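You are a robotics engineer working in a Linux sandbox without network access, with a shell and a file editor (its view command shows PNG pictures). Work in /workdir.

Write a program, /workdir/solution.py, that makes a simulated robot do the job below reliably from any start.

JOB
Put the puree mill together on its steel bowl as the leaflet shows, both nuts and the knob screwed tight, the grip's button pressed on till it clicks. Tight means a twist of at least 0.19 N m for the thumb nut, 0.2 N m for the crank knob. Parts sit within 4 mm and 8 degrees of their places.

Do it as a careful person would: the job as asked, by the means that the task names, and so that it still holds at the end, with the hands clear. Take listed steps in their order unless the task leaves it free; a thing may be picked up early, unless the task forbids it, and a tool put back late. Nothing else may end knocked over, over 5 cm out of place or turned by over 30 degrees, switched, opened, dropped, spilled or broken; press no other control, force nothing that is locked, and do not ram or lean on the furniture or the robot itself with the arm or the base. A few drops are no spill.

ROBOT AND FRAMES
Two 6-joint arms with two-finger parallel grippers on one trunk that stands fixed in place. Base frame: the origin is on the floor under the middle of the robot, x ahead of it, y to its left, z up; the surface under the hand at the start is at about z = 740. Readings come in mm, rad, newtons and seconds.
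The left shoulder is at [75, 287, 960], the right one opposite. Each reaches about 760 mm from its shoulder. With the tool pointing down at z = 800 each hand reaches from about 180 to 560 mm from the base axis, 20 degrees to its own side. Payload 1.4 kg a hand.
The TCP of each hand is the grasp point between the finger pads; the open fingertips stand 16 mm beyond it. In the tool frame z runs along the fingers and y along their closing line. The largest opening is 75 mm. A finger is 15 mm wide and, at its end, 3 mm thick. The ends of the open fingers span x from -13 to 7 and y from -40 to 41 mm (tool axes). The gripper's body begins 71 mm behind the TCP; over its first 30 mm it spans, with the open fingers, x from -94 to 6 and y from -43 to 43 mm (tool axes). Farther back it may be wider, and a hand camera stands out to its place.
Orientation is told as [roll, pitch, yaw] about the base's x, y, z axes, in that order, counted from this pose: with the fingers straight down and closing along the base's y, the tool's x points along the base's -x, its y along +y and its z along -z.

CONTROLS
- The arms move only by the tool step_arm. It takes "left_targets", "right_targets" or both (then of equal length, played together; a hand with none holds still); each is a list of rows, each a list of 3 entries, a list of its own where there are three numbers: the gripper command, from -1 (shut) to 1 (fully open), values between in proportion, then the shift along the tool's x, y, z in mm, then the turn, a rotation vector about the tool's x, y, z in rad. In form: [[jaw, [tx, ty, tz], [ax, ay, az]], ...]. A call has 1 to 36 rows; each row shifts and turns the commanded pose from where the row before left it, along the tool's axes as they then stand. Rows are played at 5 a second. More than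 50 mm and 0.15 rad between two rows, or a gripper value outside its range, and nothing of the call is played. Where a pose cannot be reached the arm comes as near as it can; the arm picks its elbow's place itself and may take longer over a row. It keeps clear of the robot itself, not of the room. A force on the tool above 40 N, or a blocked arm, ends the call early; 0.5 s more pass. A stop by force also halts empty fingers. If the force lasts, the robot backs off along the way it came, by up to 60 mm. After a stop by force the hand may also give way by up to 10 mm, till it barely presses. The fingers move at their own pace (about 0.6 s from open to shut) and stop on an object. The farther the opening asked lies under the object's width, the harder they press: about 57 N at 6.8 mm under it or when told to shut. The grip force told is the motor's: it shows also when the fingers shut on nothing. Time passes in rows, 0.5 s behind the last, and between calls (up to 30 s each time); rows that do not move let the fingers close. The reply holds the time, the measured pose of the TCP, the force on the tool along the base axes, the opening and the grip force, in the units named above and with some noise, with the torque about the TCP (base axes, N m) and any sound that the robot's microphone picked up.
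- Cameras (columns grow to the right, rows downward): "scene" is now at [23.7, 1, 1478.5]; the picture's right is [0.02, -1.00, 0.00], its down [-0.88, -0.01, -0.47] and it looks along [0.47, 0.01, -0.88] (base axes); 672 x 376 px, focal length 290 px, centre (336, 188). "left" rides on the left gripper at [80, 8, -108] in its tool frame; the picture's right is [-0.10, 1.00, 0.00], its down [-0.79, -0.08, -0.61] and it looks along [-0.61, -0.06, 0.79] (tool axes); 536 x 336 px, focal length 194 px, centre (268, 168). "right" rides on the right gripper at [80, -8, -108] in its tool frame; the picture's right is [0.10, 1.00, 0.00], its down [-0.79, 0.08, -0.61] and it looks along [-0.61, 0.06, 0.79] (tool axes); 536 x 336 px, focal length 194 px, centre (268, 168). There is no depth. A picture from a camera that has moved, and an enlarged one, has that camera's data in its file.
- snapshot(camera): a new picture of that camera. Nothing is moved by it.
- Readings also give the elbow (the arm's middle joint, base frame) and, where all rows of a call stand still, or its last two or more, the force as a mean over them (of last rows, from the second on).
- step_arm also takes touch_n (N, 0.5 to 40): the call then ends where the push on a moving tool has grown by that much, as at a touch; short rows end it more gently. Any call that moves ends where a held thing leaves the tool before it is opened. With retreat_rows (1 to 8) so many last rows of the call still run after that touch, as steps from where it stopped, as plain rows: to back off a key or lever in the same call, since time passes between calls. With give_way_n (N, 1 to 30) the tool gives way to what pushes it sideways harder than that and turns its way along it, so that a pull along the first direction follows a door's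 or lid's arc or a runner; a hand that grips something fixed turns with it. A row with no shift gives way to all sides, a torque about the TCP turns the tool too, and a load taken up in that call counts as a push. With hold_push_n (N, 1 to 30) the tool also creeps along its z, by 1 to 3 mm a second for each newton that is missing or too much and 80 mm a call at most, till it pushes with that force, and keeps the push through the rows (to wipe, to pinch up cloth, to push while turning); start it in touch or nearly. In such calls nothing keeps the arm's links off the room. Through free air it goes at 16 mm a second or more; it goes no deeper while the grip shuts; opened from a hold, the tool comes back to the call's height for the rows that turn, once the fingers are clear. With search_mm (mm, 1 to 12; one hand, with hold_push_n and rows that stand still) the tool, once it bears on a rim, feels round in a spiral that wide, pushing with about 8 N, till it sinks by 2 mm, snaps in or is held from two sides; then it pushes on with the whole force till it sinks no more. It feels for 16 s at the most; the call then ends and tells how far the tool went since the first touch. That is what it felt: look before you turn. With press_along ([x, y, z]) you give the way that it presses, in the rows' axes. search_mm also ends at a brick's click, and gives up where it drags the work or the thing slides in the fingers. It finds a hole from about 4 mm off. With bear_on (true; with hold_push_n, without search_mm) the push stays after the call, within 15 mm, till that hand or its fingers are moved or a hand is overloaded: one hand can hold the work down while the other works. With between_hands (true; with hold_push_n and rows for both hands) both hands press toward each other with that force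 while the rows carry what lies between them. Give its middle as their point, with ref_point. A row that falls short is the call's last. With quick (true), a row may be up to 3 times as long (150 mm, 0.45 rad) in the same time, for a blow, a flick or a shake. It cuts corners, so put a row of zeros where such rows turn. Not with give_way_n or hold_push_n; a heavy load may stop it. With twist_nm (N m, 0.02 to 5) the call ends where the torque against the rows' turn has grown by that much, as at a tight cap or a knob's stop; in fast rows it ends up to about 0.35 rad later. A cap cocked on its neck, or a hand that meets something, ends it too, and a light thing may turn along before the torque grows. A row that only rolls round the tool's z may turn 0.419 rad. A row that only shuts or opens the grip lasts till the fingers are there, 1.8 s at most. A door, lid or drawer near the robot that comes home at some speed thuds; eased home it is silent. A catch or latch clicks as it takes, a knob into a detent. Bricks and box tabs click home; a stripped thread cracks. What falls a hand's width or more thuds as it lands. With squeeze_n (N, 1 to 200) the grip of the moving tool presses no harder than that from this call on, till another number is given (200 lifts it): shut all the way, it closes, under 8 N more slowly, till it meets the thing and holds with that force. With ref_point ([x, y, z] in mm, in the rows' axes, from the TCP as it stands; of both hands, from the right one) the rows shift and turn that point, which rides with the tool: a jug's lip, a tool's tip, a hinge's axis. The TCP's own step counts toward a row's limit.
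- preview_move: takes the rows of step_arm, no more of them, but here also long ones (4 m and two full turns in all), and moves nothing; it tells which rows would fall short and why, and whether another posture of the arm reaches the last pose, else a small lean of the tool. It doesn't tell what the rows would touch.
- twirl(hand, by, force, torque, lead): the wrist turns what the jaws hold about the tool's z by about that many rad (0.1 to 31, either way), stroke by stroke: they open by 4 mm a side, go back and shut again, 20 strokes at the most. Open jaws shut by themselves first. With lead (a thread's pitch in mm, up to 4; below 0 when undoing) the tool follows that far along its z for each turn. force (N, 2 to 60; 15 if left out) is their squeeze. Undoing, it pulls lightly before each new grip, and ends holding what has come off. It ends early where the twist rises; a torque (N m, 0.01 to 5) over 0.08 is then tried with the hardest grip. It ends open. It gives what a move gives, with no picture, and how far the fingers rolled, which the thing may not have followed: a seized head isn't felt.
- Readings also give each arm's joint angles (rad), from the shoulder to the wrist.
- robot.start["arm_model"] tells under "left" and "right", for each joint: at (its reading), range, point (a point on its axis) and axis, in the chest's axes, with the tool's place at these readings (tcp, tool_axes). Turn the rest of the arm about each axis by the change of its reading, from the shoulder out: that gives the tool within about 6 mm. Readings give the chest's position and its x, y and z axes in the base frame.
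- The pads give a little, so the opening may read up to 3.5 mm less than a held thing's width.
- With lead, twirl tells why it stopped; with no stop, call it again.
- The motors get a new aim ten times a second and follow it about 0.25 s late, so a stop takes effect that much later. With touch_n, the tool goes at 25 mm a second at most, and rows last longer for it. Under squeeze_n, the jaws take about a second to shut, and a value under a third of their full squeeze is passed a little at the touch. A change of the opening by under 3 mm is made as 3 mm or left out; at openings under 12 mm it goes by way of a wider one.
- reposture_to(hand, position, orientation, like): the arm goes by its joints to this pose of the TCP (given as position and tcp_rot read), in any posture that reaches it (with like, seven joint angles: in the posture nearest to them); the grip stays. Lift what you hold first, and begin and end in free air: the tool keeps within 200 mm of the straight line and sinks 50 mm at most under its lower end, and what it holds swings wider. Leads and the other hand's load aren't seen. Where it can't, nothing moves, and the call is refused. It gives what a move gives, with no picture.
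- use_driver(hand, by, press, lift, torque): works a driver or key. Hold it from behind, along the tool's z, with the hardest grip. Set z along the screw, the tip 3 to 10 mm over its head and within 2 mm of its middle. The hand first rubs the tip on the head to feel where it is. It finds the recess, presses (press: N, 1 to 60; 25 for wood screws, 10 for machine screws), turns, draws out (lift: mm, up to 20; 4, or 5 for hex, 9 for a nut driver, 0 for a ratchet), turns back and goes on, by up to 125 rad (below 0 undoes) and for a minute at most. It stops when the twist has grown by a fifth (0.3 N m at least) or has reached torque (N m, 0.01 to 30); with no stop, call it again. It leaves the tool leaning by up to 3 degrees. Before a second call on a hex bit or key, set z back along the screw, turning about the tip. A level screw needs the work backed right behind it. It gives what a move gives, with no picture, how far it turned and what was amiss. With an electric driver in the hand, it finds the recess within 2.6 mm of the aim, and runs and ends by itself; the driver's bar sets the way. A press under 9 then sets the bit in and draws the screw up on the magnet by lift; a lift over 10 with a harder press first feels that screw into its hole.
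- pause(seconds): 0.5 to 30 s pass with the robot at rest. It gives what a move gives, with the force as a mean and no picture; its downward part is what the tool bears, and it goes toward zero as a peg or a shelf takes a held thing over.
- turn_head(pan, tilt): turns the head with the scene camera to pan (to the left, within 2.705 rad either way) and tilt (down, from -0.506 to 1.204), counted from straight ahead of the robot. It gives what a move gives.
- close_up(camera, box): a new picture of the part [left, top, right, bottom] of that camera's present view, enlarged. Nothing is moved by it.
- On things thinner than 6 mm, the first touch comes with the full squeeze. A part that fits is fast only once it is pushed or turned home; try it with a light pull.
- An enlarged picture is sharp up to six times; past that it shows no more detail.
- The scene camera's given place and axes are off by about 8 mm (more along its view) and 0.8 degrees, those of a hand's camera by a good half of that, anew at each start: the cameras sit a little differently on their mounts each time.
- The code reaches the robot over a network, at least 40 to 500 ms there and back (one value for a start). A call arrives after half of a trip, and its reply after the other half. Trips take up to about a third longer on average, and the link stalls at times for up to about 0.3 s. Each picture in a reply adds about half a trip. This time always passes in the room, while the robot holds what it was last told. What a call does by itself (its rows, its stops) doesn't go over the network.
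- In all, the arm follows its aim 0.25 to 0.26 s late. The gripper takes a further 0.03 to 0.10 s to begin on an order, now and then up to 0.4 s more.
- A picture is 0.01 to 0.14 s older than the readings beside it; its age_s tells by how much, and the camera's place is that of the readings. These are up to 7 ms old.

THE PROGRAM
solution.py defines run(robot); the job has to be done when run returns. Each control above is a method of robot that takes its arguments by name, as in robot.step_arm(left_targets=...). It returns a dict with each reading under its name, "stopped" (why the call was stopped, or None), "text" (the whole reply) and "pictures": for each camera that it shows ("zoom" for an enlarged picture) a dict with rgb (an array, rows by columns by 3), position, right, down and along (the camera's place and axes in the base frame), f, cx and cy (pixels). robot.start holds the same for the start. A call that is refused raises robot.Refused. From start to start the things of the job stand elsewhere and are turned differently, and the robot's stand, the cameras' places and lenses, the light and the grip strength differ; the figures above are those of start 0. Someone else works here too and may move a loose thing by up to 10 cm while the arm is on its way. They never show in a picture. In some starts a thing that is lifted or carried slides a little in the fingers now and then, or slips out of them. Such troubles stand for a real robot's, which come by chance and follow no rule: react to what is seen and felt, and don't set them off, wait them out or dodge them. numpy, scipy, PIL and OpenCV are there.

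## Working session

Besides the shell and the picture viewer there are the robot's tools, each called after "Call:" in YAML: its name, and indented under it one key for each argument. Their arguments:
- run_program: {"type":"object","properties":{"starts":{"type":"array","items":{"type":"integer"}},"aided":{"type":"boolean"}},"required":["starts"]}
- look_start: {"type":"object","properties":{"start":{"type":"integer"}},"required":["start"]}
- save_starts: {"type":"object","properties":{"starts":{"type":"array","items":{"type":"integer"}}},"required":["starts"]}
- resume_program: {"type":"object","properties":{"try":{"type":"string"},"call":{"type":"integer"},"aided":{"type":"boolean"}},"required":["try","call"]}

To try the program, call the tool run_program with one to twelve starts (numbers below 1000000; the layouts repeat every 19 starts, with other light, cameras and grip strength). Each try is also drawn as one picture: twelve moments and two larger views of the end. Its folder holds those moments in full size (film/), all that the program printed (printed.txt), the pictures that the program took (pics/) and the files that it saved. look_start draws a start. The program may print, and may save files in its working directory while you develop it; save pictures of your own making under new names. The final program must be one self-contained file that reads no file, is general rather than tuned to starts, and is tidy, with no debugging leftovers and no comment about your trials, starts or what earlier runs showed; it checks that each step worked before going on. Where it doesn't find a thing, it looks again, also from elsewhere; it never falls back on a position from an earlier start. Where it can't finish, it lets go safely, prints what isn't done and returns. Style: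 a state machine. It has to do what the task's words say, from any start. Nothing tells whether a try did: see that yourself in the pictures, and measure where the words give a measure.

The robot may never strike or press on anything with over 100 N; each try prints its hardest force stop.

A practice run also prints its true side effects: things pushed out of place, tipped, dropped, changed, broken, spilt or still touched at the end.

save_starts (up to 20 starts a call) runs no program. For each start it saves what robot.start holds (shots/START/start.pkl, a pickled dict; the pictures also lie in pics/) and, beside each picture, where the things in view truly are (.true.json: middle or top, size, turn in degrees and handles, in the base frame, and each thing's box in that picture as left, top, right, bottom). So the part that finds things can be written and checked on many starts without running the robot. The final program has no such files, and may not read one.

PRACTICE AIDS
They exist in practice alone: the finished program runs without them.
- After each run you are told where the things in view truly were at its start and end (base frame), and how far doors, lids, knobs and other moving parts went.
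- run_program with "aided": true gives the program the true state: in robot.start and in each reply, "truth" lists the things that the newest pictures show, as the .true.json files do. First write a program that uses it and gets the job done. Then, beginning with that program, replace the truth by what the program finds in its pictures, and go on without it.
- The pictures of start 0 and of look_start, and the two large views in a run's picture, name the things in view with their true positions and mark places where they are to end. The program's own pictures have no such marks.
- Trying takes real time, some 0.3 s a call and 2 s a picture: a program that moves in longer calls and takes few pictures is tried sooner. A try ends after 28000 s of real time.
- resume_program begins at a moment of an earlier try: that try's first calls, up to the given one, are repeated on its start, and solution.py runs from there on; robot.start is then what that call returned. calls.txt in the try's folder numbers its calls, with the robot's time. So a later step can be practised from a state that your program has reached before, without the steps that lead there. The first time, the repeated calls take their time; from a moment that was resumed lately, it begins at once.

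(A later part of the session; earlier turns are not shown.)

View /workdir/m.png

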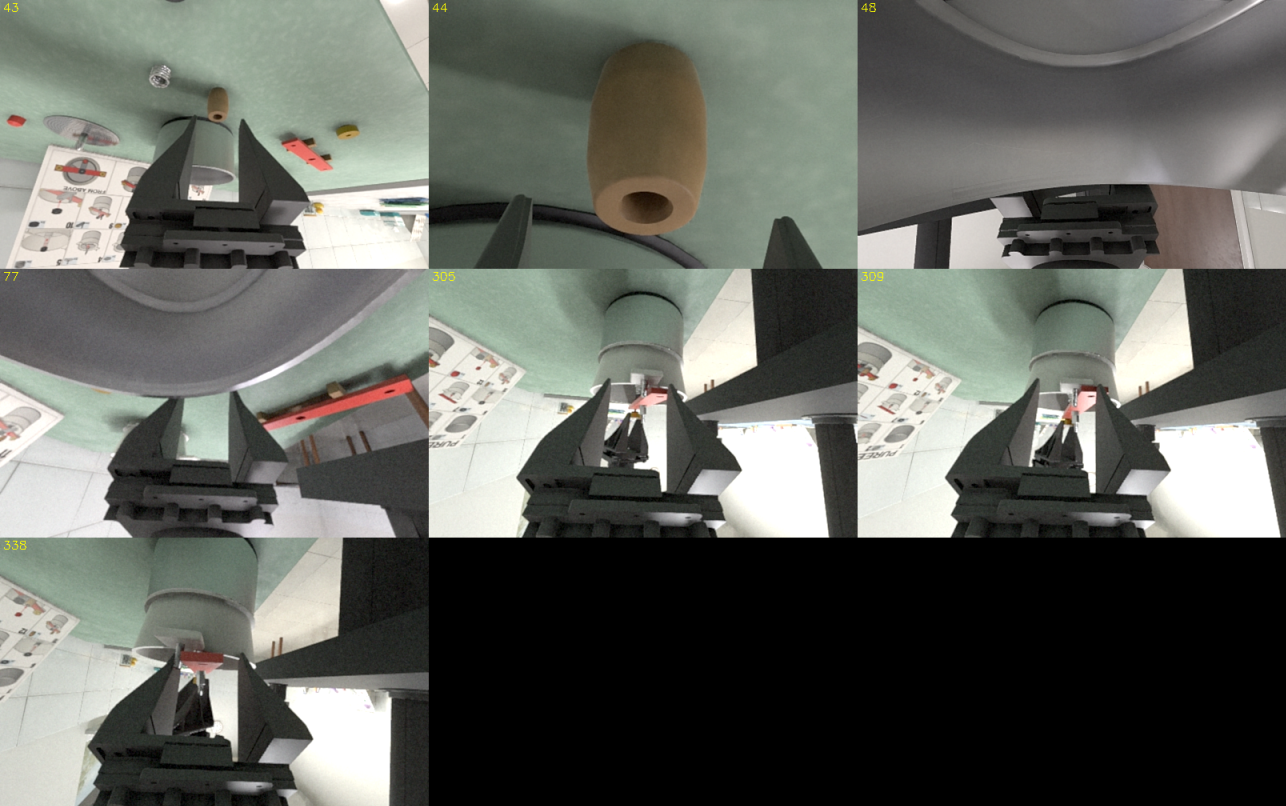

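```bash
cd /workdir && wc -l src/*.py && cat src/10_geometry.py src/20_table.py src/30_shapes.py
```

```text
   128 src/10_geometry.py
   146 src/20_table.py
   126 src/30_shapes.py
   286 src/35_parts.py
   149 src/40_fit.py
   107 src/45_census.py
   280 src/50_arm.py
   296 src/60_bench.py
   227 src/70_plan.py
   182 src/80_skills.py
   256 src/90_machine.py
  2183 total
"""Assembles the puree mill on its bowl.

The scene camera maps the table's speckle; each picture of a hand camera is
matched to that map, which tells where the hand truly is.  Parts are located by
fitting the edges of their shapes to the pictures.  Lengths are in mm, angles
in rad, and poses are 4 x 4 matrices in the frame of the table map.
"""
import collections
import enum
import functools
import itertools

import cv2
import numpy as np
from scipy import ndimage
from scipy.optimize import least_squares
from scipy.spatial.distance import cdist
from scipy.spatial.transform import Rotation

TABLE_Z = 740.0
UP = np.array([0.0, 0.0, 1.0])
DEG = np.pi / 180
TOOL_DOWN = np.diag([-1.0, 1.0, -1.0])
FULL_OPENING = 75.0
SIDES = {"left": 1, "right": -1}


class Setback(Exception):
    """A step did not work out; the state machine decides how to go on."""


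# ---------------------------------------------------------------- geometry

def frame(rotation=np.eye(3), position=(0, 0, 0)):
    pose = np.eye(4)
    pose[:3, :3] = rotation
    pose[:3, 3] = position
    return pose


def turn(rotvec):
    return cv2.Rodrigues(np.asarray(rotvec, float))[0]


def rotvec_of(rotation):
    return Rotation.from_matrix(rotation).as_rotvec()


def inverse(pose):
    return frame(pose[:3, :3].T, -pose[:3, :3].T @ pose[:3, 3])


def apply(pose, points):
    return np.asarray(points, float) @ pose[:3, :3].T + pose[:3, 3]


def upright(x, y, z=TABLE_Z, yaw=0.0):
    return frame(turn(UP * yaw), (x, y, z))


def spun(yaw):
    return frame(turn(UP * yaw))


def on_table(pose):
    return pose[2, 3] < TABLE_Z + 40


def tool_pose(position, yaw=0.0, lean=0.0):
    """Fingers down, the camera looking toward yaw; lean swings the fingers that way."""
    return frame(turn(UP * yaw) @ turn([0, -lean, 0]) @ TOOL_DOWN, position)


def shifted(pose, shift):
    return frame(pose[:3, :3], pose[:3, 3] + shift)


def backed(tool, distance):
    """The tool's pose drawn back along its fingers."""
    return shifted(tool, -distance * tool[:3, 2])


def nudged(pose, change):
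    """The pose shifted by change[:3] and turned about its own origin by change[3:]."""
    return frame(turn(change[3:]) @ pose[:3, :3], pose[:3, 3] + change[:3])


def change_between(start, end):
    return np.r_[end[:3, 3] - start[:3, 3], rotvec_of(end[:3, :3] @ start[:3, :3].T)]


def yaw_of(pose):
    return np.arctan2(pose[1, 0] - pose[0, 1], pose[0, 0] + pose[1, 1])


def tilt_of(pose):
    return np.arccos(np.clip(pose[2, 2], -1, 1))


def bearing(vector):
    return np.arctan2(vector[1], vector[0])


def heading(angle):
    return np.array([np.cos(angle), np.sin(angle), 0.0])


def wrapped(angle, period=2 * np.pi):
    return (angle + period / 2) % period - period / 2


def norm(vectors):
    return np.linalg.norm(vectors, axis=-1)


def unit(vectors):
    return vectors / np.maximum(norm(vectors), 1e-9)[..., None]


def blurred(image, sigma):
    return cv2.GaussianBlur(image, (0, 0), sigma)


def peak_offset(before, at, after):
    """Where a parabola through three samples peaks, counted from the middle one."""
    return 0.5 * (before - after) / np.minimum(before - 2 * at + after, -1e-9)


# ---------------------------------------------------------------- pictures and the table map

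class View:
    """A picture with its camera's pose and lens."""

    def __init__(self, picture, pose=None):
        self.rgb = np.asarray(picture["rgb"], np.uint8)
        self.f = picture["f"]
        self.centre = np.array([picture["cx"], picture["cy"]]) - 0.5
        self.size = np.array(self.rgb.shape[1::-1])
        axes = np.column_stack([picture["right"], picture["down"], picture["along"]])
        self.told_pose = frame(Rotation.from_matrix(axes).as_matrix(), picture["position"])
        self.pose = self.told_pose if pose is None else pose
        self.matched = None
        self.edge_cache = {}

    def smooth(self):
        return blurred(self.rgb.astype(np.float32), 0.7)

    def edge_maps(self, step, border):
        """The strength of edges in each of eight directions, in cells of step pixels and with an empty border."""
        if (step, border) not in self.edge_cache:
            small = cv2.resize(self.smooth, None, fx=1 / step, fy=1 / step, interpolation=cv2.INTER_AREA)
            across, down = (cv2.Sobel(small, cv2.CV_32F, *order) / 8 for order in ((1, 0), (0, 1)))
            slopes = [norm(across * float(np.cos(angle)) + down * float(np.sin(angle))) for angle in np.arange(8) * np.pi / 8]
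            self.edge_cache[step, border] = [
                np.pad(edge_strength(np.maximum(slopes[i] - slopes[i - 4], 0), small.mean(axis=2)), border) for i in range(8)]
        return self.edge_cache[step, border]

    def project(self, points, pose=None):
        local = apply(inverse(self.pose if pose is None else pose), points)
        return self.centre + self.f * local[..., :2] / np.maximum(local[..., 2:], 1.0)

    def rays(self, pixels, pose=None):
        flat = (np.asarray(pixels, float) - self.centre) / self.f
        rotation = (self.pose if pose is None else pose)[:3, :3]
        return flat @ rotation[:, :2].T + rotation[:, 2]

    def on_level(self, pixels, z=TABLE_Z, pose=None):
        eye = (self.pose if pose is None else pose)[:3, 3]
        rays = self.rays(pixels, pose)
        return eye + rays * (z - eye[2]) / rays[..., 2:]

    def shows(self, pixels, border=0):
        return np.all((pixels >= border) & (pixels <= self.size - 1 - border), axis=-1)

    def from_above(self, corner, shape, z=TABLE_Z):
        """The picture laid on a level, 1 mm a cell (rows along x), and the cells it covers."""
        back = inverse(self.pose)
        lens = np.array([[self.f, 0, self.centre[0]], [0, self.f, self.centre[1]], [0, 0, 1]])
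        warp = lens @ np.column_stack([back[:3, 1], back[:3, 0], apply(back, [*corner, z])])
        flags = cv2.INTER_LINEAR | cv2.WARP_INVERSE_MAP
        size = (int(shape[1]), int(shape[0]))
        covered = cv2.warpPerspective(np.full(self.rgb.shape[:2], 255, np.uint8), warp, size, flags=flags)
        depth = warp[2, 0] * np.arange(size[0]) + warp[2, 1] * np.arange(size[1])[:, None] + warp[2, 2]
        return cv2.warpPerspective(self.rgb, warp, size, flags=flags), (covered == 255) & (depth > 0)


def edge_strength(slope, brightness):
    """From 0 for grain to 1 for a clear edge."""
    ratio = (slope / (2.0 + 0.03 * brightness)) ** 2
    return ratio / (1 + ratio)


def log_colours(rgb, sigma=1.0):
    return np.log(blurred(rgb.astype(np.float32), sigma) + 4)


def greenness(logs):
    return logs[..., 1] - 0.5 * (logs[..., 0] + logs[..., 2])


def speckle(rgb, covered):
    """The fine grain of the green table top at even contrast, and where it is seen."""
    logs = log_colours(rgb)
    grey = logs.mean(axis=2)
    bare = covered & (greenness(logs) > 0.07) & (np.abs(grey - blurred(grey, 2.3)) < 0.09)
    bare = cv2.erode(bare.astype(np.float32), np.ones((5, 5), np.uint8))

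    def local_mean(values, sigma):
        return blurred(values * bare, sigma) / np.maximum(blurred(bare, sigma), 1e-3)

    grain = grey - local_mean(grey, 3.5)
    return np.clip(grain / np.sqrt(local_mean(grain ** 2, 8) + 1e-6), -2.5, 2.5) * bare, bare


class TableMap:
    """The table top seen from above; it locates any camera that sees enough of it."""

    CORNER = np.array([0, -900])
    SHAPE = np.array([1000, 1800])

    def __init__(self, views):
        grain, count = np.zeros((2, *self.SHAPE), np.float32)
        for view in views:
            part, bare = speckle(*view.from_above(self.CORNER, self.SHAPE))
            grain += part
            count += bare
        self.grain = grain / np.maximum(count, 1)
        self.bare = count > 0

    def matches(self, view, reach, half, spacing):
        """Pixels of the view and the table points that they show, sought within reach."""
        eye = view.pose[:3, 3]
        span = np.clip(2.2 * (eye[2] - TABLE_Z), 200, 480)
        border = half + reach
        low = np.maximum(eye[:2] - span - self.CORNER, border).astype(int)
        high = np.minimum(eye[:2] + span - self.CORNER, self.SHAPE - border - 1).astype(int)
        grain, bare = speckle(*view.from_above(self.CORNER + low, high - low))
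        filled = cv2.blur(bare, (2 * half + 1, 2 * half + 1))
        seen, true = [], []
        for row, col in itertools.product(*(range(half, n - half, spacing) for n in grain.shape)):
            if filled[row, col] < 0.75:
                continue
            r, c = low + (row, col)
            score = cv2.matchTemplate(self.grain[r - border:r + border + 1, c - border:c + border + 1],
                                      grain[row - half:row + half + 1, col - half:col + half + 1], cv2.TM_CCORR)
            i, j = np.unravel_index(score.argmax(), score.shape)
            if 0 < min(i, j) and max(i, j) < 2 * reach and score[i, j] > 0.22 * (2 * half + 1) ** 2:
                offset = (i + peak_offset(*score[i - 1:i + 2, j]), j + peak_offset(*score[i, j - 1:j + 2]))
                seen.append([*(self.CORNER + (r, c)), TABLE_Z])
                true.append([*(self.CORNER + (r, c) + offset - reach), TABLE_Z])
        return view.project(np.reshape(seen, (-1, 3))), np.reshape(true, (-1, 3))

    def locate(self, view, reach):
        """Corrects view.pose; returns the matched pixels and points, or None with the pose kept."""
        guess = view.pose
        spacing = int(np.clip((guess[2, 3] - TABLE_Z) / 12, 8, 20))
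        for stage in range(3):
            pixels, points = self.matches(view, 4, 14, spacing) if stage else self.matches(view, reach, 18, spacing + 8)
            if len(points) < 10:
                break
            warp, agree = cv2.findHomography(view.on_level(pixels)[:, :2], points[:, :2], cv2.RANSAC, 0.9 if stage else 2)
            if warp is None or agree.sum() < 10:
                break
            pixels, points = pixels[agree.ravel() > 0], points[agree.ravel() > 0]
            fit = least_squares(lambda x: (view.project(points, nudged(view.pose, x)) - pixels).ravel(),
                                np.zeros(6), loss="soft_l1", f_scale=0.3, x_scale=[1, 1, 1, .005, .005, .005])
            view.pose = nudged(view.pose, fit.x)
            if stage and agree.sum() >= 25 and agree.mean() > 0.5 and norm(fit.x[:3]) < 1.5:
                return pixels, points
        view.pose = guess
        return None


# ---------------------------------------------------------------- shapes

class Outline:
    """Signed distance to a flat polygon, looked up in a grid."""

    MARGIN = 12.0

    def __init__(self, polygon, holes=()):
        polygon = np.array(polygon, float)
        self.low = polygon.min(axis=0) - self.MARGIN
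        self.high = polygon.max(axis=0) + self.MARGIN
        self.cell = max(0.2, np.max(self.high - self.low) / 1200)
        inside = np.zeros(np.ceil((self.high - self.low) / self.cell).astype(int)[::-1] + 1, np.uint8)
        for points, value in [(polygon, 1)] + [(hole, 0) for hole in holes]:
            corners = np.round((np.array(points) - self.low) / self.cell * 16).astype(np.int32)
            cv2.fillPoly(inside, [corners], value, shift=4)
        self.grid = self.cell * (cv2.distanceTransform(1 - inside, cv2.DIST_L2, 5)
                                 - cv2.distanceTransform(inside, cv2.DIST_L2, 5) + inside)

    def distance(self, points):
        near = np.clip(points, self.low, self.high)
        cells = np.round((near - self.low) / self.cell).astype(int)
        return self.grid[cells[:, 1], cells[:, 0]] + norm(points - near)


def ring_points(radius, centre=(0, 0), count=48, start=0.0, end=2 * np.pi):
    angles = np.linspace(start, end, count + 1)
    return np.column_stack([np.cos(angles), np.sin(angles)]) * radius + centre


def rectangle(x0, x1, y0, y1, rounding=0.0):
    corners = [(x1 - rounding, y1 - rounding), (x0 + rounding, y1 - rounding),
               (x0 + rounding, y0 + rounding), (x1 - rounding, y0 + rounding)]
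    points = np.vstack([ring_points(rounding, corner, 5 if rounding else 0, i * np.pi / 2, (i + 1) * np.pi / 2)
                        for i, corner in enumerate(corners)])
    return np.vstack([points, points[:1]])


class Shape:
    """A rigid thing as solids, which hide and collide, and as the edges that pictures show of it."""

    def __init__(self):
        self.solids, self.cones = [], []
        self.points, self.tangents = np.zeros((2, 0, 3))

    def lathe(self, profile, centre=(0, 0)):
        """A solid turned about an upright axis; the profile is a list of (radius, height)."""
        outline = Outline([(r or -3.0, z) for r, z in profile])
        self.solids.append(lambda p: outline.distance(np.column_stack([norm(p[:, :2] - centre), p[:, 2]])))
        return self

    def prism(self, polygon, low, high, holes=(), axes=(0, 1, 2)):
        outline = Outline(polygon, holes)

        def distance(points):
            flat = outline.distance(points[:, axes[:2]])
            along = np.maximum(low - points[:, axes[2]], points[:, axes[2]] - high)
            return np.where((flat > 0) & (along > 0), np.hypot(flat, along), np.maximum(flat, along))

        self.solids.append(distance)
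        return self

    def edge(self, line, z=None, spacing=None):
        """An edge along a list of points, which are (x, y) if the level z is given."""
        line = np.array(line, float)
        if z is not None:
            line = np.column_stack([line, np.broadcast_to(z, len(line))])
        lengths = np.r_[0, np.cumsum(norm(np.diff(line, axis=0)))]
        spacing = spacing or np.clip(lengths[-1] / 100, 0.5, 2.0)
        marks = np.arange(spacing / 2, lengths[-1], spacing)
        points = np.column_stack([np.interp(marks, lengths, values) for values in line.T])
        tangents = unit(np.diff(line, axis=0))[np.searchsorted(lengths, marks) - 1]
        self.points, self.tangents = np.vstack([self.points, points]), np.vstack([self.tangents, tangents])
        return self

    def rings(self, *rings, centre=(0, 0)):
        for radius, z in rings:
            self.edge(ring_points(radius, centre, 180), z)
        return self

    def flank(self, *profile, centre=(0, 0)):
        """A turned surface whose contour shows as an edge."""
        self.cones += [(np.array(centre, float), *a, *b) for a, b in zip(profile, profile[1:])]
        return self

    def reach(self):
        return norm(self.points).max()

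    def distance(self, points):
        return np.min([solid(points) for solid in self.solids], axis=0)

    def edges_from(self, eye):
        points, tangents = [self.points], [self.tangents]
        for centre, r0, z0, r1, z1 in self.cones:
            offset = eye[:2] - centre
            cosine = (r0 + (r1 - r0) * (eye[2] - z0) / (z1 - z0)) / norm(offset)
            count = int(np.clip(abs(z1 - z0) / 0.5, 1, 40))
            share = (np.arange(count)[:, None] + 0.5) / count
            for side in (-1, 1) if abs(cosine) < 0.95 else ():
                outward = heading(bearing(offset) + side * np.arccos(cosine))
                start, end = (np.r_[centre, z] + r * outward for r, z in ((r0, z0), (r1, z1)))
                points.append(start + share * (end - start))
                tangents.append(np.tile(unit(end - start), (count, 1)))
        return np.vstack(points), np.vstack(tangents)


def clearance(points, bodies):
    """Distance from each point to the nearest of the (shape, pose) bodies."""
    return np.min([shape.distance(apply(inverse(pose), points)) for shape, pose in bodies], axis=0)


def in_sight(points, eye, bodies, swell=-0.1):
    """Which points no body hides from the eye, if the bodies were thicker by swell."""
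    rays, ranges = unit(eye - points), np.minimum(norm(eye - points) - 25, 400)
    travelled = np.full(len(points), 0.7)
    seen = np.ones(len(points), bool)
    active = np.arange(len(points))
    while len(active):
        room = clearance(points[active] + rays[active] * travelled[active, None], bodies)
        seen[active[room < swell]] = False
        travelled[active] += np.maximum(room, 0.6)
        active = active[(room >= swell) & (travelled[active] < ranges[active])]
    return seen
```

```bash
cd /workdir && cat src/35_parts.py src/40_fit.py
```

```text
# ---------------------------------------------------------------- the mill's parts

STUD_X, PIN_X, REST_HEIGHT = 86.0, 50.0, 14.0
ALL_ROUND = np.arange(24) * 15 * DEG


def bowl_shape():
    shape = Shape().lathe([(0, 0), (63, 0), (66, 5), (66, 74), (63, 74), (63, 9), (59, 5), (0, 5)])
    return shape.rings((66, 74), (63, 74), (66, 5), (63, 0), (59, 5)).flank((66, 5), (66, 74))


def hopper_shape():
    shape = Shape().lathe([(47.8, 0), (59, 0), (61.6, 14.1), (67.1, 14.1), (67.1, 16.3), (62, 16.3), (72, 66),
                           (68.35, 66), (56.9, 3.1), (47.8, 3.1)])
    shape.rings((72, 66), (68.35, 66), (47.8, 3.1), (56.9, 3.1), (67.1, 14.1), (67.1, 16.3), (59, 0))
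    for side in (1, -1):
        stud = (side * STUD_X, 0)
        shape.prism(side * rectangle(70, 100.6, -14.8, 14.8), 59, 65)
        shape.edge(side * np.array([(73, 14.8), (100.6, 14.8), (100.6, -14.8), (73, -14.8)]), 65)
        shape.lathe([(0, 65), (2.7, 65), (2.7, 84), (0, 84)], stud)
        shape.flank((2.7, 66), (2.7, 83.5), centre=stud).rings((2.25, 84), centre=stud)
    return shape.flank((62, 16.3), (72, 66))


def disc_shape():
    shape = Shape().lathe([(0, 0), (56, 0), (56, 3), (6.1, 3), (6.1, 31), (4, 35), (0, 35)])
    return shape.rings((56, 3), (56, 0), (4, 35)).flank((6.1, 3), (6.1, 31), (4, 35))


def paddle_shape():
    sweep, square = 330 * DEG, rectangle(-3.85, 3.85, -3.85, 3.85)

    def rise(angles):
        return 1.4 + 24.6 * (angles / sweep) ** 2

    def blade(points):
        angles, radii = np.arctan2(points[:, 1], points[:, 0]) % (2 * np.pi), norm(points[:, :2])
        return np.max([radii - 53, np.abs(points[:, 2] + 0.8 - rise(angles)) - 0.8,
                       radii * np.minimum(angles - sweep, 2 * np.pi - angles)], axis=0)

    shape = Shape().lathe([(6.5, 0), (11, 0), (11, 37.8), (5.9, 37.8), (5.9, 71.5), (2.6, 71.5), (2.6, 95.9),
                           (0, 95.9), (0, 34), (6.5, 34)]).prism(square, 71.5, 82.8)
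    shape.solids.append(blade)
    shape.rings((11, 37.8), (5.9, 37.8), (2.25, 95.9)).edge(square, 82.8).edge(square, 71.5)
    shape.flank((11, 26), (11, 37.8)).flank((5.9, 37.8), (5.9, 71.5)).flank((2.7, 83), (2.7, 95))
    for corner in square[:4]:
        shape.edge([(*corner, 71.5), (*corner, 82.8)])
    for angle in (0, sweep):
        shape.edge([18 * heading(angle)[:2], 53 * heading(angle)[:2]], rise(angle))
    return shape.edge(ring_points(53, count=180, end=sweep), rise(np.linspace(0, sweep, 181)))


def spring_shape():
    shape = Shape().lathe([(7.5, 0), (9.1, 0), (9.1, 13.2), (7.5, 13.2)])
    return shape.rings((9.2, 13.0), (7.4, 13.0), (9.2, 1.2)).flank((9.2, 1.2), (9.2, 13.0))


def collar_shape():
    shape = Shape().lathe([(6.6, 0), (13, 0), (13, 6), (7.4, 6), (6.6, 5.2)])
    return shape.rings((13, 6), (13, 0), (6.6, 5.2), (6.6, 0.8)).flank((13, 0), (13, 6))


def nut_shape(radius):
    shape = Shape().lathe([(3.25, 0), (8, 0), (8, 4), (radius, 4), (radius, 14), (3.25, 14)])
    return shape.rings((radius, 14), (radius, 4), (3.25, 14)).flank((radius, 4), (radius, 14))


def bar_shape():
    outline = rectangle(-100, 100, -13, 13)
    holes = [ring_points(3.75, (STUD_X, 0)), ring_points(3.75, (-STUD_X, 0)), ring_points(6.45)]
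    shape = Shape().prism(outline, 0, 6, holes)
    for line in (outline, *holes):
        shape.edge(line, 6).edge(line, 0)
    return shape


def rest_shape():
    shape = Shape().prism(rectangle(-50, 50, -6, 6), 0, 8)
    for x in (-50, 50):
        outline = rectangle(x - 5, x + 5, -24, 24)
        shape.prism(outline, 0, REST_HEIGHT).edge(outline, REST_HEIGHT)
    return shape


def crank_shape():
    outline, square, pin = rectangle(-11.5, 61, -11, 11, 7.7), rectangle(-4.15, 4.15, -4.15, 4.15), (PIN_X, 0)
    shape = Shape().prism(outline, 0, 12, [square]).edge(outline, 12).edge(outline, 0).edge(square, 12)
    shape.lathe([(0, 12), (3.95, 12), (3.95, 46.3), (2.75, 46.3), (2.75, 54.4), (0, 54.4)], pin)
    shape.flank((3.95, 12), (3.95, 46.3), centre=pin).flank((2.75, 46.3), (2.75, 53.4), centre=pin)
    return shape.rings((3.95, 12), (3.5, 46.3), (2.2, 54.4), centre=pin)


def grip_shape():
    barrel = [(9.9, 0), (11.5, 8.5), (12.1, 17), (11.5, 25.5), (9.9, 33)]
    return Shape().lathe([(5.35, 0), *barrel, (5.35, 34)]).rings((9.9, 33), (9.9, 1), (5.35, 34)).flank(*barrel)


def button_shape():
    profile = [(8.45, 0), (8.45, 11), (5, 14)]
    return Shape().lathe([(3, 0), *profile, (0, 14), (0, 9), (3, 9)]).rings(*profile).flank(*profile)


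def leaflet_shape():
    shape = Shape().prism([(-120, 0), (0, 265), (120, 0)], -210, 210, axes=(0, 2, 1))
    for foot in (-120, 120):
        shape.edge([(0, -210, 266), (foot, -210, 1), (foot, 210, 1), (0, 210, 266)], spacing=4)
    return shape


class Thing:
    """A thing on the table.

    period is the turn about its axis after which it looks the same, or 0 if it is round.  It shows its colour
    between the heights given as face; upright steel only mirrors the table.
    """

    def __init__(self, name, shape, colour, period=0.0, face=(0, np.inf)):
        self.name, self.shape, self.colour, self.period = name, shape, colour, period
        self.radius, self.height = norm(shape.points[:, :2]).max(), shape.points[:, 2].max()
        self.face = shape.points[(shape.points[:, 2] >= face[0]) & (shape.points[:, 2] <= face[1])]
        self.pose = None
        self.mounted = False

    @property
    def body(self):
        return self.shape, self.pose

    def points(self, pose=None):
        return apply(self.pose if pose is None else pose, self.shape.points[::4])

    def balls(self, pose):
        return np.pad(self.points(pose), ((0, 0), (0, 1)), constant_values=self.radius / 12)

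    def matches(self, fit):
        return fit.seen > 50 and fit.score > (0.3 if self.colour == "steel" else 0.38)


class Part(Thing):
    """A part of the mill, with its row of STACK and of HANDLING."""

    def __init__(self, name, *looks, **more):
        super().__init__(name, *looks, **more)
        self.host, self.place, self.hover, self.entry, self.catch = STACK[name]
        self.width, self.span, self.tip_z, self.weight = HANDLING[name]
        self.threaded = name.endswith(("nut", "knob"))

    @property
    def perched(self):
        """Whether it lies on the mill without being home."""
        return not self.mounted and self.pose is not None and not on_table(self.pose)

    def grasps(self, lean):
        """Poses of the tool, in the part's frame, in which the fingers can close on it."""
        tip = np.array([PIN_X * (self.name == "crank"), 0, self.tip_z + 6 * abs(np.sin(lean))])
        if self.name == "bar":
            return [pinch(tip + (x, 0, 0), yaw, lean) for x in (-24, 24) for yaw in (0, np.pi)]
        if self.name in ("bowl", "hopper"):
            radius, top, slant = (64.5, 74, 0.0) if self.name == "bowl" else (70.2, 66, 10.5 * DEG)
            depth = top - self.tip_z
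            pad_middle = 0.4 * depth * (np.tan(39 * DEG - lean) - np.tan(lean))
            rim = frame(turn([slant, 0, 0]), (0, -radius, top))
            sides = [rim @ pinch(-pad_middle * heading(yaw) - depth * UP, yaw, lean) for yaw in (0, np.pi)]
            return [spun(yaw) @ grasp for yaw in ALL_ROUND for grasp in sides
                    if self.name == "bowl" or abs(np.cos(yaw)) > 0.6]
        return [pinch(tip + 6 * np.sin(lean) * heading(yaw), yaw, lean) for yaw in ALL_ROUND]

    def approach(self, tool):
        """The pose from which the open fingers go straight in to a grasp."""
        return backed(tool, (self.height - self.tip_z + 14) / -tool[2, 2])


def pinch(point, yaw, lean):
    """The tool's pose with its fingertips at the point."""
    return backed(tool_pose(point, yaw, lean), TIP_Z)


# The parts in the leaflet's order: what each sits on and where, and three heights above that place: at which it
# is lined up, at which it starts to go on, and at which a thread or a snap catches it.
STACK = {
    "bowl": (None, (0, 0, 0), 20, 0, 0),
    "hopper": ("bowl", (0, 0, 60), 35, 14, 0),
    "disc": ("hopper", (0, 0, 3.1), 85, 20, 0),
    "paddle": ("disc", (0, 0, 3), 85, 32, 0),
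    "spring": ("paddle", (0, 0, 37.8), 74, 46, 0),
    "collar": ("paddle", (0, 0, 52.8), 59, 31, 0),
    "bar": ("hopper", (0, 0, 66), 50, 19, 0),
    "left nut": ("hopper", (STUD_X, 0, 72), 27, 12, 5.6),
    "right nut": ("hopper", (-STUD_X, 0, 72), 27, 12, 5.6),
    "crank": ("paddle", (0, 0, 71.5), 39, 24.4, 0),
    "knob": ("paddle", (0, 0, 83.5), 27, 12.4, 6.0),
    "grip": ("crank", (PIN_X, 0, 12), 56, 42.4, 0),
    "button": ("crank", (PIN_X, 0, 46.3), 22, 8, 3.0),
}

# The width between the fingers, the opening to take it with, how far down the fingertips go, and its weight in N.
HANDLING = {
    "bowl": (5.5, 27, 44, 4.0),
    "hopper": (4.5, 26, 43, 1.6),
    "disc": (12, 28, 12, 0.7),
    "paddle": (12, 28, 46, 0.7),
    "spring": (18, 34, 3, 0),
    "collar": (25.5, 42, 1.3, 0),
    "bar": (26, 42, 1, 0.2),
    "left nut": (26, 42, 4, 0.3),
    "right nut": (26, 42, 4, 0.3),
    "crank": (8, 25, 22, 0.5),
    "knob": (30, 45, 4, 0),
    "grip": (24, 40, 8, 0),
    "button": (17, 33, 3, 0),
}


def make_things():
    """All that is on the table, the easiest to find first."""
    things = [Thing("leaflet", leaflet_shape(), "white", np.pi),
              Part("hopper", hopper_shape(), "white", np.pi),
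              Part("bar", bar_shape(), "red", np.pi),
              Thing("rest", rest_shape(), "wood", np.pi),
              Part("bowl", bowl_shape(), "steel", face=(70, 80)),
              Part("disc", disc_shape(), "steel"),
              Part("paddle", paddle_shape(), "steel", 2 * np.pi, face=(0, 27)),
              Part("crank", crank_shape(), "steel", 2 * np.pi, face=(0, 13)),
              Part("left nut", nut_shape(13), "brass"),
              Part("right nut", nut_shape(13), "brass"),
              Part("knob", nut_shape(15), "black"),
              Part("collar", collar_shape(), "black"),
              Part("grip", grip_shape(), "wood"),
              Part("button", button_shape(), "red"),
              Part("spring", spring_shape(), "steel")]
    return {thing.name: thing for thing in things}


# ---------------------------------------------------------------- the gripper

TIP_Z = 16.0
FINGER_LEVELS = [-70, -52, -46, -32, -24, -18, -11.3, -4, TIP_Z]
FINGER_BACKS = [-96, -96, -80, -53, -42.5, -36, -29.3, -22.35, -6.2]
FINGER_DEPTHS = [33, 33, 30, 16.3, 12.8, 10.3, 7.5, 6.1, 2.4]


def finger_shape():
    """One finger, its pad in the plane y = 0."""

    def distance(points):
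        x, y, z = points.T
        return np.max([x - 6, 0.75 * (np.interp(z, FINGER_LEVELS, FINGER_BACKS) - x), -y,
                       0.9 * (y - np.interp(z, FINGER_LEVELS, FINGER_DEPTHS)), z - TIP_Z, -70 - z], axis=0)

    shape = Shape().edge([(6, 2.6, 15), (6, 7.5, -11.3), (6, 10.3, -18), (6, 16.3, -32)], spacing=0.7)
    shape.edge([(5.6, 0.4, 15.6), (5.6, 2.2, 15.6)], spacing=0.25)
    shape.edge([(4.5, 0, 16), (-6.2, 0.08, 16), (-22.35, 0.2, -4), (-42.5, 1.9, -24)], spacing=0.9)
    shape.solids.append(distance)
    return shape


FINGER = finger_shape()
PALM = Shape().prism(rectangle(-96, 6, -46, 46), -88, -59).lathe([(0, -200), (29, -200), (29, -88), (0, -88)], (-44, 0))


def trunk_shape():
    plate = rectangle(-20, 163, -435, 435)
    shape = Shape().prism(plate, TABLE_Z, 858).edge(plate, 858, spacing=10)
    for side in SIDES.values():
        shape.lathe([(0, 858), (50, 858), (50, 1000), (0, 1000)], (60, 300 * side))
    return shape


TRUNK = trunk_shape(), np.eye(4)


def fingers_at(opening):
    return [(FINGER, frame(np.diag([1, side, 1]), (0, side * opening / 2, 0))) for side in (1, -1)]


@functools.lru_cache(maxsize=None)
def hand_balls(opening):
    """The hand with its camera as rows of x, y, z and radius in the tool's frame."""
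    balls = [(x, y, -74, 17) for x in (-82, -57, -32, -7) for y in (-32, -11, 11, 32)]
    balls += [(-44, 0, z, 36) for z in (-110, -140, -170)] + [(x, 0, -119, 14) for x in (10, 35, 60)] + [(88, 0, -119, 22)]
    for z in (16, 12, 7, 1, -5, -12, -20, -28, -36, -44, -52, -64):
        back, depth = np.interp(z, FINGER_LEVELS, FINGER_BACKS), np.interp(z, FINGER_LEVELS, FINGER_DEPTHS)
        balls += [(x, side * (opening / 2 + y), z, (TIP_Z - z) / 16)
                  for x in np.linspace(back, 6, int((6 - back) / 11) + 2) for y in (0, depth) for side in (1, -1)]
    return np.array(balls, float)


# ---------------------------------------------------------------- fitting shapes to pictures

class EdgeTrack:
    """The edges of some bodies as one view shows them, and the picture's edges near them."""

    def __init__(self, view, bodies, others=()):
        eye = view.pose[:3, 3]
        points, tangents = [], []
        for shape, pose in bodies:
            local_points, local_tangents = shape.edges_from(apply(inverse(pose), eye))
            points.append(apply(pose, local_points))
            tangents.append(local_tangents @ pose[:3, :3].T)
        points, tangents = np.vstack(points), np.vstack(tangents)
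        keep = view.shows(view.project(points), 3) & ((points - eye) @ view.pose[:3, 2] > 20)
        keep[keep] = in_sight(points[keep], eye, [*bodies, *others])
        self.view, self.points, self.tangents = view, points[keep], tangents[keep]
        self.scale = view.f / max(np.median((points - eye) @ view.pose[:3, 2]), 30)
        self.pixels = self.normals = self.offsets = self.strengths = None

    def place(self, motion):
        points = apply(motion, self.points)
        self.pixels = self.view.project(points)
        along = unit(self.view.project(points + 0.1 * self.tangents @ motion[:3, :3].T) - self.pixels)
        self.normals = along[:, ::-1] * (1, -1)

    def shift_scores(self, motion, step, radius):
        """How much edge the points meet under each shift in the picture, by up to radius steps of so many pixels."""
        self.place(motion)
        maps, size = self.view.edge_maps(step, radius), 2 * radius + 1
        sectors = np.round(np.arctan2(self.normals[:, 1], self.normals[:, 0]) / (np.pi / 8)).astype(int) % 8
        cells = np.round((self.pixels + 0.5) / step - 0.5).astype(int)
        inside = np.flatnonzero(np.all((cells >= 0) & (cells + size <= maps[0].shape[::-1]), axis=1))
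        stride = len(inside) // 250 + 1
        scores = np.zeros((size, size), np.float32)
        for sector, (col, row) in zip(sectors[inside[::stride]].tolist(), cells[inside[::stride]].tolist()):
            scores += maps[sector][row:row + size, col:col + size]
        return scores * stride

    def scan(self, motion, radius):
        """Notes the picture's edges that cross each point's normal within so many pixels."""
        self.place(motion)
        steps = np.arange(-np.ceil(radius) - 2, np.ceil(radius) + 2.1, 0.5)
        along = self.normals[:, ::-1] * (1, -1)
        lines = []
        for side in (-1.5, 0, 1.5):
            spots = ((self.pixels + side * along)[:, None] + self.normals[:, None] * steps[:, None]).astype(np.float32)
            lines.append(cv2.remap(self.view.smooth, spots, None, cv2.INTER_CUBIC, borderMode=cv2.BORDER_REPLICATE))
        colours = np.mean(lines, axis=0)
        slope = norm(colours[:, 2:] - colours[:, :-2])
        crosswise = norm(lines[2] - lines[0])[:, 2:-2] / 3
        before, at, after = slope[:, :-2], slope[:, 1:-1], slope[:, 2:]
        peaks = (at >= before) & (at > after) & (at > 0.4 * ndimage.maximum_filter1d(at, 13, axis=1))
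        self.offsets = steps[2:-2] + 0.5 * np.clip(peak_offset(before, at, after), -1, 1)
        self.strengths = peaks * edge_strength(np.maximum(at - 1.5 * crosswise, 0), colours[:, 2:-2].mean(axis=2))

    def travel(self, motion):
        return np.sum((self.view.project(apply(motion, self.points)) - self.pixels) * self.normals, axis=1)

    def pull(self, motion, tolerance):
        """For each point, the way to its likeliest edge in pixels and how much that counts."""
        gaps = self.offsets - self.travel(motion)[:, None]
        weights = self.strengths * np.exp(-0.5 * (gaps / tolerance) ** 2)
        best = (np.arange(len(gaps)), weights.argmax(axis=1))
        return gaps[best], weights[best]


class Fit:
    """The pose at which a group of shapes best matches the edges in some views.

    shapes are (shape, pose within the group); spread gives the expected error of the guess along and about
    its own axes; others are bodies that may be in the way.
    """

    EDGE_NOISE = 1.5

    def __init__(self, shapes, guess, views, spread, others=()):
        self.shapes, self.guess, self.views, self.others = shapes, guess, views, others
        self.spread = np.maximum(spread, 1e-6)
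        self.change = np.zeros(6)
        self.score, self.seen = 0.0, 0
        self.covariance = np.diag(self.spread ** 2)
        self.refine(self.search())

    @property
    def pose(self):
        return self.pose_at(self.change)

    def pose_at(self, change):
        return self.guess @ frame(turn(change[3:]), change[:3])

    def tracks(self):
        bodies = [(shape, self.pose @ place) for shape, place in self.shapes]
        tracks = [EdgeTrack(view, bodies, self.others) for view in self.views]
        return [track for track in tracks if len(track.points) >= 8], inverse(self.pose)

    def search(self):
        """Tries poses on a grid that spans twice the spread; returns the grid's pitch."""
        size = max(norm(apply(place, shape.points)).max() for shape, place in self.shapes)
        pitch = float(np.clip(size / 50, 0.7, 2.0))
        steps = np.array([pitch] * 3 + [2 * pitch / size] * 3)
        marks = [step * np.arange(-count, count + 1) for step, count in zip(steps, np.round(2 * self.spread / steps))]
        shifts = np.array(list(itertools.product(*marks[:3])))
        best, best_change, tracks = 0.0, self.change, None
        for rotation in itertools.product(*marks[3:]):
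            if tracks is None or norm(rotation - self.change[3:]) > 0.35:
                self.change = np.r_[0, 0, 0, rotation]
                tracks, back = self.tracks()
            motion = self.pose_at(np.r_[0, 0, 0, rotation]) @ back
            total = np.zeros(len(shifts))
            for track in tracks:
                step = max(1, round(pitch * track.scale))
                radius = int(norm(shifts[0]) * track.scale / step / 4 + 1) * 5
                middle = apply(motion, track.points.mean(axis=0))
                cells = (track.view.project(middle + shifts @ self.guess[:3, :3].T) - track.view.project(middle)) / step
                total += ndimage.map_coordinates(track.shift_scores(motion, step, radius), radius + cells.T[::-1], order=1)
            total *= 1 - 0.02 * (norm(shifts / self.spread[:3]) ** 2 + norm(rotation / self.spread[3:]) ** 2)
            if total.max() > best:
                best, best_change = total.max(), np.r_[shifts[total.argmax()], rotation]
        self.change = best_change
        return pitch

    def refine(self, tolerance):
        for stage in ((1.0, 1.0, 0.7, 0.7, 0.5, 0.35), (0.25, 0.1, 0.0, 0.0)):
            tracks, back = self.tracks()
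            if not tracks:
                return
            for track in tracks:
                track.scan(np.eye(4), 2.5 * (0.8 + stage[0] * tolerance * track.scale))
            for share in stage:
                weights = self.improve(tracks, back, share * tolerance)
        self.score, self.seen = weights.mean(), len(weights)

    def improve(self, tracks, back, tolerance):
        """One weighted least-squares step toward the edges."""
        information, gradient = np.eye(6), -self.change / self.spread
        motion, all_weights = self.pose @ back, []
        for track in tracks:
            gaps, weights = track.pull(motion, 0.8 + tolerance * track.scale)
            slopes = np.column_stack([track.travel(self.pose_at(self.change + step) @ back)
                                      for step in np.diag(1e-3 * self.spread)])
            slopes = (slopes - track.travel(motion)[:, None]) / (1e-3 * self.EDGE_NOISE)
            information += slopes.T @ (slopes * weights[:, None])
            gradient += slopes.T @ (gaps * weights) / self.EDGE_NOISE
            all_weights.append(weights)
        self.change = self.change + np.linalg.solve(information, gradient) * self.spread
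        self.covariance = np.linalg.inv(information) * np.outer(self.spread, self.spread)
        return np.concatenate(all_weights)
```

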